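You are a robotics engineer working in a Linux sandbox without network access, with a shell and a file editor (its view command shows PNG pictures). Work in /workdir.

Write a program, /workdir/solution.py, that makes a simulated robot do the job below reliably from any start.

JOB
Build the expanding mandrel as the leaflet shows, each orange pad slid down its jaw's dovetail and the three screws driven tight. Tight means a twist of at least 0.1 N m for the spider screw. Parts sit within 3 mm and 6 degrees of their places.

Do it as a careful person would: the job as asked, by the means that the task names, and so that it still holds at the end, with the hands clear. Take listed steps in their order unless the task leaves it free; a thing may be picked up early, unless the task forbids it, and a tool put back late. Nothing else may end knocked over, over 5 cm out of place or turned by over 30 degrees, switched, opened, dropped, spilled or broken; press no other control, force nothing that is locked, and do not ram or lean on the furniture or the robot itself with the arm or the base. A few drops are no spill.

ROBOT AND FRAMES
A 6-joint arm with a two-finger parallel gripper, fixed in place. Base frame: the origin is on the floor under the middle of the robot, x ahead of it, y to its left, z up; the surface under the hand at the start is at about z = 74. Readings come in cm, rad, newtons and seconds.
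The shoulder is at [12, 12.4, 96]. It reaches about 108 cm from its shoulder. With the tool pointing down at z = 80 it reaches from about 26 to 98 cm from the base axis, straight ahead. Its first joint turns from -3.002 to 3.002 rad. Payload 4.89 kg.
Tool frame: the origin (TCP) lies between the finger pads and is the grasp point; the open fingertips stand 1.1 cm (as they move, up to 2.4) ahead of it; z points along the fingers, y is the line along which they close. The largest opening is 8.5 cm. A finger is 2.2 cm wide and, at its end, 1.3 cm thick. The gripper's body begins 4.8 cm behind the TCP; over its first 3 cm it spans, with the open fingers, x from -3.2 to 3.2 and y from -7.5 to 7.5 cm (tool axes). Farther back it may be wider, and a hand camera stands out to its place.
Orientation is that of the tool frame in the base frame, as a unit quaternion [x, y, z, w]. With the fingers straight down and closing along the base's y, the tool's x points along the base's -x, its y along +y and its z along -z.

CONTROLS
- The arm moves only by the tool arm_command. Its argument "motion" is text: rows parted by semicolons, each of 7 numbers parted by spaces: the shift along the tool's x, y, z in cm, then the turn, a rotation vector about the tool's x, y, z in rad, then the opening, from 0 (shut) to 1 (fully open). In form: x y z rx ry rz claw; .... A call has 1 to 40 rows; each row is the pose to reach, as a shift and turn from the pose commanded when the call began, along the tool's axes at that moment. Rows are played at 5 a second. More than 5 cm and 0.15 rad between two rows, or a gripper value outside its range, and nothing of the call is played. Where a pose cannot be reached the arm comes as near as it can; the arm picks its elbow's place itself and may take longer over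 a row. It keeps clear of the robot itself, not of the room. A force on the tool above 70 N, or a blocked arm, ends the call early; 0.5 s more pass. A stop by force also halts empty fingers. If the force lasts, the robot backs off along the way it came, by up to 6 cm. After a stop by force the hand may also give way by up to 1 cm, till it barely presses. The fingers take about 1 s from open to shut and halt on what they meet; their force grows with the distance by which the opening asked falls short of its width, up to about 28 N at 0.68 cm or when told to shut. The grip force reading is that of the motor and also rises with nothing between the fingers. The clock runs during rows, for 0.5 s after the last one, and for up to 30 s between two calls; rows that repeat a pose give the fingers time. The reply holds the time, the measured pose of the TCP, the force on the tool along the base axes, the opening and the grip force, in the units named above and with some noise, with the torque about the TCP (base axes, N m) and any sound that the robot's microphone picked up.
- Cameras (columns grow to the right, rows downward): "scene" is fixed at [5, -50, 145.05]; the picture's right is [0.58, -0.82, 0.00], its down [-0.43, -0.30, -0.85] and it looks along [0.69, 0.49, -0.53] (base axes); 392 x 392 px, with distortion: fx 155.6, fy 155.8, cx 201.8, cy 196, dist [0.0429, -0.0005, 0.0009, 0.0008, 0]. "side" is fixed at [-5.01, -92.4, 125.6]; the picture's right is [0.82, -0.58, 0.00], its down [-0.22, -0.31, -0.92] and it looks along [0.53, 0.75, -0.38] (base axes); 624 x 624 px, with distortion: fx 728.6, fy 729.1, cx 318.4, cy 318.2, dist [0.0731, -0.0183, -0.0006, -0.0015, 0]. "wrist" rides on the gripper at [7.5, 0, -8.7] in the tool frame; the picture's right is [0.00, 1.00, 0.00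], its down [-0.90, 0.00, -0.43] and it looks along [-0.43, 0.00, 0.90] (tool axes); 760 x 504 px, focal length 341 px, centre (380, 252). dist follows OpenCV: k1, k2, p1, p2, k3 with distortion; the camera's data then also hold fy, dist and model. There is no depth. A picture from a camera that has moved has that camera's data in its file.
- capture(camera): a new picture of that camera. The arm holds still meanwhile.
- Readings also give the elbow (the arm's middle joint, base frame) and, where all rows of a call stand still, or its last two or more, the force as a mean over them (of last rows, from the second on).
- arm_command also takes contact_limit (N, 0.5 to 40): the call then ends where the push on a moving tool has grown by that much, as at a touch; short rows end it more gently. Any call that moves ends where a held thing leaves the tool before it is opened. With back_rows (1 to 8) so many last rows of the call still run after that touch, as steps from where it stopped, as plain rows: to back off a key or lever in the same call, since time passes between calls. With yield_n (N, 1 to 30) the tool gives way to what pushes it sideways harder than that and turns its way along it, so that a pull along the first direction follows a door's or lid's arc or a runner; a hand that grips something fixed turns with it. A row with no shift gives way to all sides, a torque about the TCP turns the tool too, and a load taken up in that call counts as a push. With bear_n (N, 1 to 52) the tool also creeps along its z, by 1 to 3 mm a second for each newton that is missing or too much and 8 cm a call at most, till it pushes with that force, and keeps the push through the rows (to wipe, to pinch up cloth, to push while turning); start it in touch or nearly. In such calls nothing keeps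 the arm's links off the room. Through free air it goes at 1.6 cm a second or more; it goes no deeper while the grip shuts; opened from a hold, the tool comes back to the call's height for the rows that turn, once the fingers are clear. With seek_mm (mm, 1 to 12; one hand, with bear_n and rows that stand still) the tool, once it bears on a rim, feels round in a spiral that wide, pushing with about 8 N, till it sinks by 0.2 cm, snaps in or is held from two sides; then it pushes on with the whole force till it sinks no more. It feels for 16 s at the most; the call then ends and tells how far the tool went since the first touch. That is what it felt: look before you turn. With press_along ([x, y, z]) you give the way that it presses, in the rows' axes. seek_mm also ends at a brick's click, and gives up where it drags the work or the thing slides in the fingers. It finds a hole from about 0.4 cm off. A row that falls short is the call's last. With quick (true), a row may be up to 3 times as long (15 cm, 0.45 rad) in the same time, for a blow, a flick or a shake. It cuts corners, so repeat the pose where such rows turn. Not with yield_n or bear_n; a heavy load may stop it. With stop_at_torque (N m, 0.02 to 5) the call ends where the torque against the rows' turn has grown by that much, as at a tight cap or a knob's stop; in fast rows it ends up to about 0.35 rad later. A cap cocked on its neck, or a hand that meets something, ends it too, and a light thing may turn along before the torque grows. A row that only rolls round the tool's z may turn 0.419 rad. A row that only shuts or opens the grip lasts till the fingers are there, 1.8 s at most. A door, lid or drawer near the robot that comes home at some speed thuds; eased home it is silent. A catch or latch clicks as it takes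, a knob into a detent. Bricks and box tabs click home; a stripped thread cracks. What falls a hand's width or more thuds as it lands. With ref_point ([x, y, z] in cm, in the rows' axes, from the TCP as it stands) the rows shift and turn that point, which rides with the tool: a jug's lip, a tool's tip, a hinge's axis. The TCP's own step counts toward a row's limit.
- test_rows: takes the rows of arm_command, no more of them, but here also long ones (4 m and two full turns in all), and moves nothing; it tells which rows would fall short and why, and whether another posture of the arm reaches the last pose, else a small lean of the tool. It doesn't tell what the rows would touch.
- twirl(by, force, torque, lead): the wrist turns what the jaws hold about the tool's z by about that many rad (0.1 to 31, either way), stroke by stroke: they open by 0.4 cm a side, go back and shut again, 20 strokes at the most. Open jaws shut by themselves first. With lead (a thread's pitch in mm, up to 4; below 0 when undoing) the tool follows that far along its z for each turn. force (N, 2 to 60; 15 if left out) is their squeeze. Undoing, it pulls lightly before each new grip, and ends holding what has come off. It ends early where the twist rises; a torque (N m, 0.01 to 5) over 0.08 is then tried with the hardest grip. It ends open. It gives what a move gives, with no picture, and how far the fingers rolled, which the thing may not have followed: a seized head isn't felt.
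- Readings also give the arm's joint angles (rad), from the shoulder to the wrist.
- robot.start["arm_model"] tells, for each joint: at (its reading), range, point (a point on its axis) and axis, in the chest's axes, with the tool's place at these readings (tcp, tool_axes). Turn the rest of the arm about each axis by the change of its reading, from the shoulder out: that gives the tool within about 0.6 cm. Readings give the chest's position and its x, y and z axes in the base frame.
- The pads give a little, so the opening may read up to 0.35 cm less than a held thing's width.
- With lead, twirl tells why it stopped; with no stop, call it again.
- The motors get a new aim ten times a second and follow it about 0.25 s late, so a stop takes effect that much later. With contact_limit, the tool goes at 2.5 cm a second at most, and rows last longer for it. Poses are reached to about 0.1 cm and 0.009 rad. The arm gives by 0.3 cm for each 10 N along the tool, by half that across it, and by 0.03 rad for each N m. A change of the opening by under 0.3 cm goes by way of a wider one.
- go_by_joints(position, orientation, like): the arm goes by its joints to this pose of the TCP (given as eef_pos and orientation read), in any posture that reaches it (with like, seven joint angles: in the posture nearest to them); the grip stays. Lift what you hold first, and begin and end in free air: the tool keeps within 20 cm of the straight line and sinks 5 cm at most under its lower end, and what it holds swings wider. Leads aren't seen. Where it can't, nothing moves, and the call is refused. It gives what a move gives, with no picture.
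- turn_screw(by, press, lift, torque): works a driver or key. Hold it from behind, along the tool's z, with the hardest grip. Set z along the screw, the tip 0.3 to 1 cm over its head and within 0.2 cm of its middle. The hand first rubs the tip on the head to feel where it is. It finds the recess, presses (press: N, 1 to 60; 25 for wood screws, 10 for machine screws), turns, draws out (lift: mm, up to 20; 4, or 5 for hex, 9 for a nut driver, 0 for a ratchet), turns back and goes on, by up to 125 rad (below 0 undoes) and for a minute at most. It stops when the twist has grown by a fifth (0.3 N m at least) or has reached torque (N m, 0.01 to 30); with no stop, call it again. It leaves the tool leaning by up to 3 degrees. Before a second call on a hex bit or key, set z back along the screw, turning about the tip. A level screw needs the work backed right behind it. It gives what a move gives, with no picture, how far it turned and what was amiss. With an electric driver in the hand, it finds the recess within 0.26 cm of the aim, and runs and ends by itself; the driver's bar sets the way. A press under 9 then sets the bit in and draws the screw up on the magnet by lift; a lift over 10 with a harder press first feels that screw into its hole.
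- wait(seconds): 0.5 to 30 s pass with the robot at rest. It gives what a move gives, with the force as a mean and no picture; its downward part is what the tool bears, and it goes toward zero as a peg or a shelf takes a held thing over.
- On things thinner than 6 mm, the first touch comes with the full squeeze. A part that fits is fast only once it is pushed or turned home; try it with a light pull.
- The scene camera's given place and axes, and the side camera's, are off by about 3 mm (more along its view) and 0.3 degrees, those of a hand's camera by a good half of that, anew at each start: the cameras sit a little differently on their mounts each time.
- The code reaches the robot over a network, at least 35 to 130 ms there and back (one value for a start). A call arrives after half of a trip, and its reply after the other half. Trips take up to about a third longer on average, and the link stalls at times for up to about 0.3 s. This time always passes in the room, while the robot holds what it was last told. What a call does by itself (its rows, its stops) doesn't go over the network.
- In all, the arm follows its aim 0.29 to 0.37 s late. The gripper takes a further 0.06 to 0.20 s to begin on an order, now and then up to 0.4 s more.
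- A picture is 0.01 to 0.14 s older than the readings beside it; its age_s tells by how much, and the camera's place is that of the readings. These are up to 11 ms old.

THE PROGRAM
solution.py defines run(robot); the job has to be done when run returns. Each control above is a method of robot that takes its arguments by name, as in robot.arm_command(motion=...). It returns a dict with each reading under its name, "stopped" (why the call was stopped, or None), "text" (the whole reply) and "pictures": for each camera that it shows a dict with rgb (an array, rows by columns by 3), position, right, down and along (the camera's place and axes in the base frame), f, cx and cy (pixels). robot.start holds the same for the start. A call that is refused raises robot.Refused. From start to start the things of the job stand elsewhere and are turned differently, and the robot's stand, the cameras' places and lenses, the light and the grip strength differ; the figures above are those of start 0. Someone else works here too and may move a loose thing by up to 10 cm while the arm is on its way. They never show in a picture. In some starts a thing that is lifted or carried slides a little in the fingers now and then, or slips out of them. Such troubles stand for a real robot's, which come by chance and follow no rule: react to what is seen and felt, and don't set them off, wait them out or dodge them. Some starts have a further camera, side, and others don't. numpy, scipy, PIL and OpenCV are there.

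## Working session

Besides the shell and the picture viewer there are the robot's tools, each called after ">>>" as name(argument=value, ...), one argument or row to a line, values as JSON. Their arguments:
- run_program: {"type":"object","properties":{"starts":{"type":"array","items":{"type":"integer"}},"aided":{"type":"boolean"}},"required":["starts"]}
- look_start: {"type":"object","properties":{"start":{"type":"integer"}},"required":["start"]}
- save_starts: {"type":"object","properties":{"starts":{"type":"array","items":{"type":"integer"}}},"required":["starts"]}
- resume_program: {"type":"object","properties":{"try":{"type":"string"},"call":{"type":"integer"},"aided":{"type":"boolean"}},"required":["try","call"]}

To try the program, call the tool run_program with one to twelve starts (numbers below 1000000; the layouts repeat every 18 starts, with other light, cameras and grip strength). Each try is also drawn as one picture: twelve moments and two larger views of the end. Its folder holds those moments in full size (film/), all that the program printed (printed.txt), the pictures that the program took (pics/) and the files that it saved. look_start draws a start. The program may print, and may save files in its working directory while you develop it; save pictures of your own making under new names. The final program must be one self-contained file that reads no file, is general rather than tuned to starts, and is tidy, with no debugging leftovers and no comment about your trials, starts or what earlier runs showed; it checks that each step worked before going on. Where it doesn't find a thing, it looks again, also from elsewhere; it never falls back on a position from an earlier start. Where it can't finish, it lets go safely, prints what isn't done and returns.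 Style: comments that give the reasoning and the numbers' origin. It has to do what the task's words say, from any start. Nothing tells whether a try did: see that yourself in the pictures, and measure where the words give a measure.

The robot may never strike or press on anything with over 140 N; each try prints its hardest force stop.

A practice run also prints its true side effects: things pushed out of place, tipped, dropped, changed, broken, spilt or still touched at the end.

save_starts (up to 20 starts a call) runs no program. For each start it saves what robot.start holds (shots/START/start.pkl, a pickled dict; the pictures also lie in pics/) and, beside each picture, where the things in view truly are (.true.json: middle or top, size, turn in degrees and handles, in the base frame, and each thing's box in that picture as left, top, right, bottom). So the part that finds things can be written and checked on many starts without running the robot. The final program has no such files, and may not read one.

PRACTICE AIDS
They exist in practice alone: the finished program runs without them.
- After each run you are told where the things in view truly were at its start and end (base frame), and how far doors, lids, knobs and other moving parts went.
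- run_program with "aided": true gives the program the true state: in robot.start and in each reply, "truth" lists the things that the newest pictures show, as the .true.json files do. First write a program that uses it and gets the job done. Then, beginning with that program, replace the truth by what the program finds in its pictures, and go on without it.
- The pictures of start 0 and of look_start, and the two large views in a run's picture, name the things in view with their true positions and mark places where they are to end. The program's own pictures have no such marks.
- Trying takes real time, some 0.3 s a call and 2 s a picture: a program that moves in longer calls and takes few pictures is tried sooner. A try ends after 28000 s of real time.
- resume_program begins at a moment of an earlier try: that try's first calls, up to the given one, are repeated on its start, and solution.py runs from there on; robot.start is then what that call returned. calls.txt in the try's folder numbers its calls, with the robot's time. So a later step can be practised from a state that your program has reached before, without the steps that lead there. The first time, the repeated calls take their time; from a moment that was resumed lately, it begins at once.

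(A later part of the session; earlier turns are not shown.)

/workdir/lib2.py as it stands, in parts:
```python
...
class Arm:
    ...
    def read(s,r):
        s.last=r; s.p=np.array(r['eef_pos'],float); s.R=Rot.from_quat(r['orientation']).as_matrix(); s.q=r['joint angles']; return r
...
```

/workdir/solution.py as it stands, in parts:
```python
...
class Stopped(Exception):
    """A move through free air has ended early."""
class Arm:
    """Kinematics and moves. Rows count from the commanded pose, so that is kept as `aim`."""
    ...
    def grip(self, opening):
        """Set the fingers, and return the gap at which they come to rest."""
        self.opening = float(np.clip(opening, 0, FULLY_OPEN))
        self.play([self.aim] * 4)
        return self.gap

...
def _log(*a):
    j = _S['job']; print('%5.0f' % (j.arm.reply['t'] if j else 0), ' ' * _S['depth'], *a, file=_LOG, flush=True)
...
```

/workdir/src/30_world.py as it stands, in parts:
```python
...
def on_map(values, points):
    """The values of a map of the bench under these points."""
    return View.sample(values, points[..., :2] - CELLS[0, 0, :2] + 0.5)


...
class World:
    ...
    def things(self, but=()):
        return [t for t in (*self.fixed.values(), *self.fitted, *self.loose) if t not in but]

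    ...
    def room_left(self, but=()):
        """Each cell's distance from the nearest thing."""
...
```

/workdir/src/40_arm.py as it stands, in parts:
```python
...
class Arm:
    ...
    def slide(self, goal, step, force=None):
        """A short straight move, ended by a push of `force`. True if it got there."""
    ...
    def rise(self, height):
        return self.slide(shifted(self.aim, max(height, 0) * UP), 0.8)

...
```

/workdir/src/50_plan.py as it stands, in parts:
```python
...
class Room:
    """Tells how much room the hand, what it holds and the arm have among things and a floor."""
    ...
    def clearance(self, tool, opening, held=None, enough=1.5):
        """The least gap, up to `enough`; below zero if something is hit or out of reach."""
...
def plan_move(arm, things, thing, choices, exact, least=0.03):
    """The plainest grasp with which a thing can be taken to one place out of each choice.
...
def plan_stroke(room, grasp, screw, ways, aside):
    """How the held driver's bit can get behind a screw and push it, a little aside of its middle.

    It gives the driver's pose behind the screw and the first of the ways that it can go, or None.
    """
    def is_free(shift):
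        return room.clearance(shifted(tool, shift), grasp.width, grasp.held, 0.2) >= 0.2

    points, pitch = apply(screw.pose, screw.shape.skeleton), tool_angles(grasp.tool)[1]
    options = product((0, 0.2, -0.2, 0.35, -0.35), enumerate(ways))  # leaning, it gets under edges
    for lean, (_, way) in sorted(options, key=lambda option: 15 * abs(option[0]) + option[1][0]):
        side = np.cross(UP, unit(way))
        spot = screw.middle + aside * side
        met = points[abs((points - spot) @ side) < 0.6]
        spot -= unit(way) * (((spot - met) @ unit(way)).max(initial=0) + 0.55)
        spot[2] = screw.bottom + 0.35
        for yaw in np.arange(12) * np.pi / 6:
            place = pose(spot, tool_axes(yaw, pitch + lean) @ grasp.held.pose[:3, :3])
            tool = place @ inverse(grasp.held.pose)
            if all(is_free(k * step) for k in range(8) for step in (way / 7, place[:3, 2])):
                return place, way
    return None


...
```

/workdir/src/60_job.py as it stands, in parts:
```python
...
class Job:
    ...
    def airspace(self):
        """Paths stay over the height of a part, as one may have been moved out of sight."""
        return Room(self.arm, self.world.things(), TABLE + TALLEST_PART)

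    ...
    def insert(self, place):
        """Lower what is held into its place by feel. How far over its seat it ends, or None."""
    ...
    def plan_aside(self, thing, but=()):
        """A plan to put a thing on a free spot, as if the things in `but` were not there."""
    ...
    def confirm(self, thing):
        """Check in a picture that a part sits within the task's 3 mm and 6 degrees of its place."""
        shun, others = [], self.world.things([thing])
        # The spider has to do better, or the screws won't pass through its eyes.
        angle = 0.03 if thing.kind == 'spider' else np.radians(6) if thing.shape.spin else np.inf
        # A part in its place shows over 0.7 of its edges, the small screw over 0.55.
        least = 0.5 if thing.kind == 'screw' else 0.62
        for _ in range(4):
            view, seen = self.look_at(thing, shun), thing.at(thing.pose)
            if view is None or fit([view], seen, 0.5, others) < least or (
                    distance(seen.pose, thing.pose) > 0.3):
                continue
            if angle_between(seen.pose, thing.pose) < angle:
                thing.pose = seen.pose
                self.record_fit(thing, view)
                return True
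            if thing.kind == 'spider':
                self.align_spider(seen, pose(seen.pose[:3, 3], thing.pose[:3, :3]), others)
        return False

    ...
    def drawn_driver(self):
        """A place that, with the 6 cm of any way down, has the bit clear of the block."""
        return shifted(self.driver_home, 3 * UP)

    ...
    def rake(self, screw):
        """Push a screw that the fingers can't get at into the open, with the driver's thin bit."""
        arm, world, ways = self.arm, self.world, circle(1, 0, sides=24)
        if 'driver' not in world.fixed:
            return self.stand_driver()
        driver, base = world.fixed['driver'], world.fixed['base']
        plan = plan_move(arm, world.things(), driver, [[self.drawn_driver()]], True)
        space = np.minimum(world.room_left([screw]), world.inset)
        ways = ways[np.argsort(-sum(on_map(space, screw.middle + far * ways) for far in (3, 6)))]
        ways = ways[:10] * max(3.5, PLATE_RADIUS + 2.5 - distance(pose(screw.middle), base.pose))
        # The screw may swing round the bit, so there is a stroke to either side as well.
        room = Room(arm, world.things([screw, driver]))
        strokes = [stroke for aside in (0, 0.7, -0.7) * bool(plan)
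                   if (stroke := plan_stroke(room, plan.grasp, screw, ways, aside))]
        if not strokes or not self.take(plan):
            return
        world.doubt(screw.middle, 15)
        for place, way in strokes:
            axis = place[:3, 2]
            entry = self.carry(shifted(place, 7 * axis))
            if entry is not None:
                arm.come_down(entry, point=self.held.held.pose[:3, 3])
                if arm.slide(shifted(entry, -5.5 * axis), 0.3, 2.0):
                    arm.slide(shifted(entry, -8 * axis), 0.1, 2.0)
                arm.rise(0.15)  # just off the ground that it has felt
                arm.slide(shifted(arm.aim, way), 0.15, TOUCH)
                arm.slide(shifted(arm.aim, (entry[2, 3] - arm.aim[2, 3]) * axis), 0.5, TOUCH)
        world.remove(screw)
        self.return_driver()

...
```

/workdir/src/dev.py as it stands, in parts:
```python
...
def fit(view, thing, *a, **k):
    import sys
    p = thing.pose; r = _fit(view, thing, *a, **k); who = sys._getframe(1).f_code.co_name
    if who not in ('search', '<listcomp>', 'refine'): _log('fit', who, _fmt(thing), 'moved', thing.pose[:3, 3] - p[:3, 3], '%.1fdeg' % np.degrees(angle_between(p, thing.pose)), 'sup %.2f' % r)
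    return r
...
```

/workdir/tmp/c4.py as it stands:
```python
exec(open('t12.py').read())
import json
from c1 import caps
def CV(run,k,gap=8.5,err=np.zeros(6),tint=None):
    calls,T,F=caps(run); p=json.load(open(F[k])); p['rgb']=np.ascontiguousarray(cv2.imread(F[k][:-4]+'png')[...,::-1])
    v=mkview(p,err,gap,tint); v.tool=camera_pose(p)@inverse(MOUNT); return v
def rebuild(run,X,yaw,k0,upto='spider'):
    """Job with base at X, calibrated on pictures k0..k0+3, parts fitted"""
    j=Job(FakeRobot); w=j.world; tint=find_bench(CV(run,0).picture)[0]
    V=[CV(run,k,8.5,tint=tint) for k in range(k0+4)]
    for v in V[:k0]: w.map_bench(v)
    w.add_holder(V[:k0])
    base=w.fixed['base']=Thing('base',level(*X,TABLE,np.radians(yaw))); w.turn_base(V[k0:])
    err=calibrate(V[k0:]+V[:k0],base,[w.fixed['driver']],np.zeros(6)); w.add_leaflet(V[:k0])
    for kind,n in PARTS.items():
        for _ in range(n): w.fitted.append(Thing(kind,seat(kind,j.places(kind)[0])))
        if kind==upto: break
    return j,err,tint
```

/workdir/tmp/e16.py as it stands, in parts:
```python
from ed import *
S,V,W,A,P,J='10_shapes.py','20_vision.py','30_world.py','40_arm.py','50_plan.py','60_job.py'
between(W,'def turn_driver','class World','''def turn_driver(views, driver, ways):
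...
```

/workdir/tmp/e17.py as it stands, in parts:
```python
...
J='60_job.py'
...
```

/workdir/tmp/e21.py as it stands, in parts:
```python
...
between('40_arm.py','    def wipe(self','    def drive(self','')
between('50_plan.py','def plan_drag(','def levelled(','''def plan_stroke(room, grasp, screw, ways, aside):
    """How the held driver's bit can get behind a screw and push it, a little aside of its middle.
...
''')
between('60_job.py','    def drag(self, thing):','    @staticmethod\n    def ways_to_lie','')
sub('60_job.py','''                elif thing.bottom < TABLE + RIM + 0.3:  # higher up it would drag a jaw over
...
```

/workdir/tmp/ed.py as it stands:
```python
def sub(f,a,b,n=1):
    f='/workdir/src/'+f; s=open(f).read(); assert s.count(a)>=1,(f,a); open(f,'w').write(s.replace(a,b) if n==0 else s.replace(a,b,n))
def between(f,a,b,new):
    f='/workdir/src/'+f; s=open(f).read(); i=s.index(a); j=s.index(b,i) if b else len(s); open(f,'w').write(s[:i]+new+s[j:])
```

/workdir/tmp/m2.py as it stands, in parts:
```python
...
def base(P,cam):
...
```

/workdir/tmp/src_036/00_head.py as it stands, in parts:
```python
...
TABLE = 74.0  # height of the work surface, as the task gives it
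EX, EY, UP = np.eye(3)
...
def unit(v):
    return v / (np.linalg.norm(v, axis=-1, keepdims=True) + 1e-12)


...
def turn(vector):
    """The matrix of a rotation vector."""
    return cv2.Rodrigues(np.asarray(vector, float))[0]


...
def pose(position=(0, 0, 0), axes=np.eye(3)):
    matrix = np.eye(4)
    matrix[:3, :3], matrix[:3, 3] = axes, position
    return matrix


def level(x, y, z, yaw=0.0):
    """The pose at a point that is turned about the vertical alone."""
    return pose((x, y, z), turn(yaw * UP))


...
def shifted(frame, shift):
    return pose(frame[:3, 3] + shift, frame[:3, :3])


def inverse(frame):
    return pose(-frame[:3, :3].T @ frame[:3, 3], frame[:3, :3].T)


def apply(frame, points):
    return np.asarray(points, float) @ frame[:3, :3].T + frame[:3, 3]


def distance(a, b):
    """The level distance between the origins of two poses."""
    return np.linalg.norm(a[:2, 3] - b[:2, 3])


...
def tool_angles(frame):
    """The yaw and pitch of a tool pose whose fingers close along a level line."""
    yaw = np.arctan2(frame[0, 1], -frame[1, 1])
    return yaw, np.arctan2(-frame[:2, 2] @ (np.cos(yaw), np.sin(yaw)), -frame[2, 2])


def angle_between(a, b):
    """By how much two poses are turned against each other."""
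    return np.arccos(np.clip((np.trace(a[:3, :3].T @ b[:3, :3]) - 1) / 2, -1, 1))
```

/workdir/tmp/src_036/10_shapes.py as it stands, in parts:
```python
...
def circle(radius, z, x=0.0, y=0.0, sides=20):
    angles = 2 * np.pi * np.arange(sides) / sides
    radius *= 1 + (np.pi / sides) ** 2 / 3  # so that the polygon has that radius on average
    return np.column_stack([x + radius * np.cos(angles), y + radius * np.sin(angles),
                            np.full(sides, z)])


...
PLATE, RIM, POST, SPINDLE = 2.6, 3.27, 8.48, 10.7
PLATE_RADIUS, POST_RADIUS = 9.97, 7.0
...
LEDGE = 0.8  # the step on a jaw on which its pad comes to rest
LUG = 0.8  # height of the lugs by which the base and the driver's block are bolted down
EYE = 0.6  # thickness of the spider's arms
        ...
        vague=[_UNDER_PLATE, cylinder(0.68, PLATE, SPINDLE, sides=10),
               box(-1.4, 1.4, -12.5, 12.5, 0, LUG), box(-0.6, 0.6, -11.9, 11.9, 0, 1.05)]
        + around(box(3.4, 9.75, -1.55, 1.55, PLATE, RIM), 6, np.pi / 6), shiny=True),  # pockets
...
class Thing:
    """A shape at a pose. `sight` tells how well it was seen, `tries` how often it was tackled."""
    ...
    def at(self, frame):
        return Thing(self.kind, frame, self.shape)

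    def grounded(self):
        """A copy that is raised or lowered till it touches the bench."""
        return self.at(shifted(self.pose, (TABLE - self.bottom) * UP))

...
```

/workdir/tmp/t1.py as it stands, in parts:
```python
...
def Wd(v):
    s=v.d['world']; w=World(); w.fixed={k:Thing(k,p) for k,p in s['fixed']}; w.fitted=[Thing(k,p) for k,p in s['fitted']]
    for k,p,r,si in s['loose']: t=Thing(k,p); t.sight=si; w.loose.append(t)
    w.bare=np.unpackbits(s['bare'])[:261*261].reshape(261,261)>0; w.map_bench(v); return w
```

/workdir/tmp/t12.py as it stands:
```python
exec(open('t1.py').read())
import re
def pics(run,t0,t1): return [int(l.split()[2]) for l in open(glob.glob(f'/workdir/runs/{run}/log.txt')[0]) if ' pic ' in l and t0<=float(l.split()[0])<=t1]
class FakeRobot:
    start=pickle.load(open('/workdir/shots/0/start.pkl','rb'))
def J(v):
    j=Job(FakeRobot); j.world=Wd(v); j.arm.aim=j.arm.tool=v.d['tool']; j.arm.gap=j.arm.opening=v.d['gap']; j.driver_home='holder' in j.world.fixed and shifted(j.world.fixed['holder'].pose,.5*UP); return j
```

```bash
cd /workdir && python3 - <<'E'
import sys; sys.path.insert(0,'tmp')
from ed import *
between('50_plan.py','    points, pitch = apply(screw.pose','        for yaw in np.arange(12)','''    points, pitch = apply(screw.pose, screw.shape.skeleton), tool_angles(grasp.tool)[1]
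    # The bit skims the bench, a lug's bolt, the plate or a pocket's rim; leaning, it gets under edges.
    floors = [floor for floor in TABLE + np.array([0, BOLT, PLATE, RIM])
              if screw.bottom - 0.5 < floor < points[:, 2].max() - 0.3]
    options = product((0, 0.2, -0.2, 0.35, -0.35), enumerate(ways))
    options = sorted(options, key=lambda option: 15 * abs(option[0]) + option[1][0])
    for floor, (lean, (_, way)) in product(floors, options):
        side, upper = np.cross(UP, unit(way)), points[points[:, 2] > floor]
        spot = (upper.min(0) + upper.max(0)) / 2 + aside * side
        met = upper[abs((upper - spot) @ side) < 0.6]
        spot -= unit(way) * (((spot - met) @ unit(way)).max(initial=0) + 0.55)
        spot[2] = floor + 0.35
''')
sub('10_shapes.py',"LUG = 0.8  # height of the lugs by which the base and the driver's block are bolted down","LUG, BOLT = 0.8, 1.05  # heights of the lugs and bolts that hold the base and the driver's block")
sub('10_shapes.py',"11.9, 0, 1.05)","11.9, 0, BOLT)")
sub('60_job.py',"""                if arm.slide(shifted(entry, -5.5 * axis), 0.3, 2.0):
                    arm.slide(shifted(entry, -8 * axis), 0.1, 2.0)
                arm.rise(0.15)  # just off the ground that it has felt
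""","""                if not (arm.slide(shifted(entry, -5.5 * axis), 0.3, 2.0)
                        and arm.slide(shifted(entry, -7.2 * axis), 0.1, 2.0)):
                    arm.rise(0.15)  # just off what it has touched
""")
E
./build.sh dev; cat > tmp/t81.py <<'E'
exec(open('c4.py').read())
from multiprocessing import Pool
run=sys.argv[2]; v=P(run,pics(run,0,9999)[-2]); j=J(v); w=j.world; base=w.fixed['base']; w.loose=[]
driver=w.fixed['driver']=Thing('driver',j.driver_home); plan=plan_move(j.arm,w.things(),driver,[[j.drawn_driver()]],True); print(tool_angles(plan.grasp.tool),len(w.fitted))
def one(i):
    rng=np.random.default_rng(i); room=Room(j.arm,w.things([driver]))
    while True:
        sx,sy=rng.choice([-1,1],2); y=rng.uniform(10.2,12.4); az=rng.uniform(-.9,.9); head=rng.random()<.5; el=rng.uniform(.5,.9)
        d=np.array([-sx*np.cos(az)*np.cos(el),np.sin(az)*np.cos(el),np.sin(el)])*(1 if head else -1)
        ax=unit(np.cross(UP,d)); R=turn(ax*np.arccos(d[2])); ok=False
        for x in np.arange(3,1,-.03):
            s=Thing('screw',base.pose@pose((sx*x,sy*y,1),R)@pose((0,0,-.9))).grounded()
            g=base.shape.clearance(apply(inverse(base.pose)@s.pose,s.shape.skeleton)); 
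            if g.min()<0.02: q=apply(inverse(base.pose)@s.pose,s.shape.skeleton)[g.argmin()]; ok=abs(q[0])<1.5 and q[2]<.9 and x<2.9; break
        if ok: break
    r=distance(pose(s.middle),base.pose); r=np.linalg.norm((s.middle-base.middle)[:2])
    t0=time.time(); ways=circle(1,0,sides=24); rm=np.minimum(w.room_left([s]),w.inset)
    ways=ways[np.argsort(-sum(on_map(rm,s.middle+f*ways) for f in (3,6)))][:10]*max(3.5,PLATE_RADIUS+2.5-r)
    D=[plan_stroke(room,plan.grasp,s,ways,x) for x in (0,.7,-.7)]; t=time.time()-t0
    g=j.plan_aside(s) if len(sys.argv)>3 else 0
    return f"r{r:.1f} {'H' if head else 't'} "+' '.join('%.0f/%.0f%s'%(np.degrees(np.arccos(min(1,d[0][2,2]))),np.degrees(np.arccos(min(1,unit(d[1])@unit((s.middle-base.middle)*(1,1,0))))),'^'*int(d[0][2,3]>75)) if d else '--' for d in D)+f' {t:.0f}s'+' G'*bool(g)
with Pool(2) as p: print(*sorted(p.map(one,range(int(sys.argv[1])))),sep='; ')
E
cd tmp; OMP_NUM_THREADS=1 timeout 550 python3 t81.py 30 035_start234 g
```

```text
2430 solution.py
(np.float64(-3.1391616692410445), np.float64(0.0)) 18
r10.5 H 11/77^ -- 0/47^ 6s; r10.8 H 0/77^ 0/32^ 11/43 4s; r10.8 t 0/51^ 0/24^ 0/36^ 4s; r10.8 t 0/67^ 0/38^ 0/37^ 5s; r10.8 t 0/82^ 0/38^ 0/67^ 6s; r10.9 H -- 0/51^ 0/54^ 5s; r10.9 H 0/64^ 0/34^ 0/41^ 5s; r10.9 t 0/67^ 0/38^ 0/37^ 5s; r11.0 H 0/81^ 0/54^ 0/51^ 7s; r11.1 H 0/66^ 20/9 0/36^ 4s; r11.1 H 0/79^ 0/26 0/49^ 3s; r11.1 t 0/37^ 0/23^ 0/37^ 5s; r11.2 t 11/52^ 0/37^ 20/7 3s; r11.3 H 0/64^ 0/34^ 0/26 3s; r11.3 t 0/37^ 20/23 0/37^ 5s; r11.5 H 11/12 0/33^ 0/18 2s; r11.5 H 20/10 0/50^ 0/25 2s G; r11.6 H 0/27 0/18 0/33^ 2s; r11.7 H 0/10 0/20 0/20^ 2s G; r11.8 H 11/10 0/10 0/20^ 2s; r11.9 H 0/52^ 0/7 0/52^ 3s G; r12.2 H 0/10 0/50^ 0/20 1s G; r12.2 H 0/4 0/49^ 0/34 1s; r12.3 H 0/4 0/94 0/34 1s; r12.4 H 0/4 0/94 0/34 1s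; r12.4 H 0/4 0/94 0/34 1s; r12.4 t 0/8^ 0/8 0/83 2s; r12.5 H 0/10 0/35 0/80 1s; r12.5 H 0/4 0/34 0/79 1s; r12.5 t 0/53^ 0/8 0/53^ 4s
```

```bash
cd /workdir/tmp && cat > t82.py <<'E'
exec(open('t12.py').read())
import os
for run in ['037_start243','037_start241','037_start240']+[os.path.basename(d) for d in sorted(glob.glob('/workdir/runs/035_*'))]:
    L=open(f'/workdir/runs/{run}/log.txt').read().split('\n'); out=[]
    for i,l in enumerate(L):
        if 'fit confirm <spider' in l:
            n=int([x for x in L[:i] if ' pic ' in x][-1].split()[2]); v=P(run,n); w=Wd(v); t=[x for x in w.fitted if x.kind=='spider'][0]; o=w.things([t]); r=[]
            for reaches in ((0.5,),(1.2,0.5)):
                s=t.at(t.pose); sup=[fit([v],s,x,o) for x in reaches][-1]; r.append('%.1f/%.2f'%(np.degrees(angle_between(s.pose,t.pose)),sup))
            # an 8 degree error
            s=t.at(t.pose@level(0,0,0,.14)); sup=[fit([v],s,x,o) for x in (1.2,.5)][-1]; r.append('%.1f/%.2f'%(np.degrees(angle_between(s.pose,t.pose)),sup))
            out.append(' '.join(r))
    print(run,' | '.join(out))
E
python3 t82.py
```

```text
037_start243 2.9/0.51 8.0/0.87 8.0/0.86 | 2.5/0.45 8.1/0.84 8.1/0.84 | 3.1/0.41 8.1/0.87 8.1/0.87 | 3.7/0.45 8.1/0.88 8.1/0.88 | 2.7/0.45 8.2/0.93 8.2/0.94 | 3.7/0.44 8.0/0.89 8.0/0.89 | 3.3/0.50 8.0/0.91 8.1/0.91 | 2.7/0.46 7.7/0.90 7.7/0.90 | 0.0/0.91 0.0/0.92 0.0/0.92
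037_start241 3.1/0.83 3.1/0.83 3.1/0.83 | 0.2/0.91 0.2/0.91 10.0/0.29
037_start240 4.1/0.88 4.1/0.88 4.1/0.89 | 1.7/0.86 1.7/0.81 14.1/0.41
035_start219 
035_start221 0.7/0.90 0.7/0.90 0.7/0.90
035_start223 0.1/0.86 0.1/0.85 0.1/0.86
035_start224 
035_start225 0.0/0.79 0.0/0.79 0.0/0.79
035_start227 1.2/0.82 1.2/0.84 1.2/0.82
035_start230 0.2/0.91 0.1/0.89 0.2/0.91
035_start232 
035_start234 0.2/0.89 0.2/0.89 0.2/0.88
```

```bash
cd /workdir && python3 - <<'E'
import sys; sys.path.insert(0,'tmp')
from ed import *
sub('60_job.py',"""        # The spider has to do better, or the screws won't pass through its eyes.
        angle = 0.03 if thing.kind == 'spider' else np.radians(6) if thing.shape.spin else np.inf
""","""        angle, reaches = np.radians(6) if thing.shape.spin else np.inf, (0.5,)
        if thing.kind == 'spider':  # it has to do better, or the screws won't pass through its eyes
            angle, reaches = 0.03, (1.2, 0.5)
""")
sub('60_job.py',"""            if view is None or fit([view], seen, 0.5, others) < least or (
                    distance(seen.pose, thing.pose) > 0.3):
                continue
""","""            support = view and [fit([view], seen, reach, others) for reach in reaches][-1]
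            if not view or support < least or distance(seen.pose, thing.pose) > 0.3:
                continue
""")
sub('50_plan.py',"    # The bit skims the bench, a lug's bolt, the plate or a pocket's rim; leaning, it gets under edges.","    # The bit skims the bench, a bolt, the plate or a pocket's rim; leaning, it gets under edges.")
E
awk 'length>100{print FILENAME": "FNR}' src/[0-8]*.py
cat > tmp/inject6.py <<'E'


# dev only: let go of one screw low over the base, to exercise the recovery
_LIMIT = 3000
_rng = None
_carry = Job.carry
def _c(self, place):
    global _rng
    if _rng is None:
        _rng = np.random.default_rng(int(abs(self.robot.start['eef_pos'][0] * 1000) + abs(self.world.fixed['base'].pose[0, 3] * 100)))
        _S['drop'] = _rng.integers(1, 4); _S['lifts'] = 0; _log('INJECT at', _S['drop'])
    goal = _carry(self, place); base = self.world.fixed['base']
    if goal is not None and self.held.held.kind == 'screw' and distance(place, base.pose) < 10:
        _S['lifts'] += 1
        if _S['lifts'] == _S['drop']:
            room = self.airspace()
            for _ in range(40):
                d = np.r_[_rng.uniform(-3.5, 3.5, 2), _rng.uniform(-0.5, 2.5)]; to = shifted(self.arm.aim, d)
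                if np.hypot(*d[:2]) > 1 and distance(to, base.pose) < 10.5 and all(room.clearance(shifted(self.arm.aim, d * k / 4), self.held.width + 1.2, self.held.held) > 0.4 for k in range(1, 5)):
                    self.arm.slide(to, 0.8); break
            self.arm.grip(self.held.width + 1.2); _log('stop', self.arm.tool[:3, 3], 'INJECTED left the tool', self.held.held.kind)
            self.arm.rise(3); raise Stopped('injected')
    return goal
Job.carry = _c
_sl = Arm.slide
def _sd(self, goal, step, force=None):
    r = _sl(self, goal, step, force); j = _S['job']
    import sys
    if sys._getframe(1).f_code.co_name == 'rake': _log('rake slide', r, apply(self.tool, j.held.held.pose[:3, 3]), self.reply['contact_force'])
    return r
Arm.slide = _sd
E
./build.sh; python3 -m pyflakes solution.py 2>&1 | head; diff tmp/src_036/60_job.py src/60_job.py | grep -c '^[<>]'; cp -r src tmp/src_038; ./build.sh dev; cat tmp/inject6.py >> solution.py; python3 -c "import ast;ast.parse(open('solution.py').read())"; cat tmp/sm.sh tmp/ev.sh
```

```text
2345 solution.py
python3.13: No module named pyflakes
118
2431 solution.py
#!/bin/sh
# usage: sm.sh 022_start4 -> troubles in the log
grep -E 'left the tool|(examine|take|confirm|press_home|drive|is_in_place).*= False|insert.*= None|has_slid = True|Trace|Error|heard|set_down =|route.*None|plan <.* None|blocked|reach' /workdir/runs/$1/log.txt | sed -E 's/ +/ /g; s/stopped in row [0-9]+: //; s/; the commanded pose is now the measured one//' | cut -c1-${2:-110}
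#!/bin/sh
# ev.sh RUN t0 t1 : key events
awk -v a=$2 -v b=$3 '$1>=a && $1<=b' /workdir/runs/$1/log.txt | grep -v " fit " | grep -E 'INJECTED|left the tool|< (examine|take|insert|accept|set_down|find_on_base|stand_driver|drive) |settle |Trace|Error|blocked|70 N|plan <' | sed -E 's/ +/ /g; s/stopped in row [0-9]+: //; s/; the comm.*//; s/cost[0-9.]+ //; s/ s[0-9]+>/>/g; s/< //' | cut -c1-${4:-100}
```

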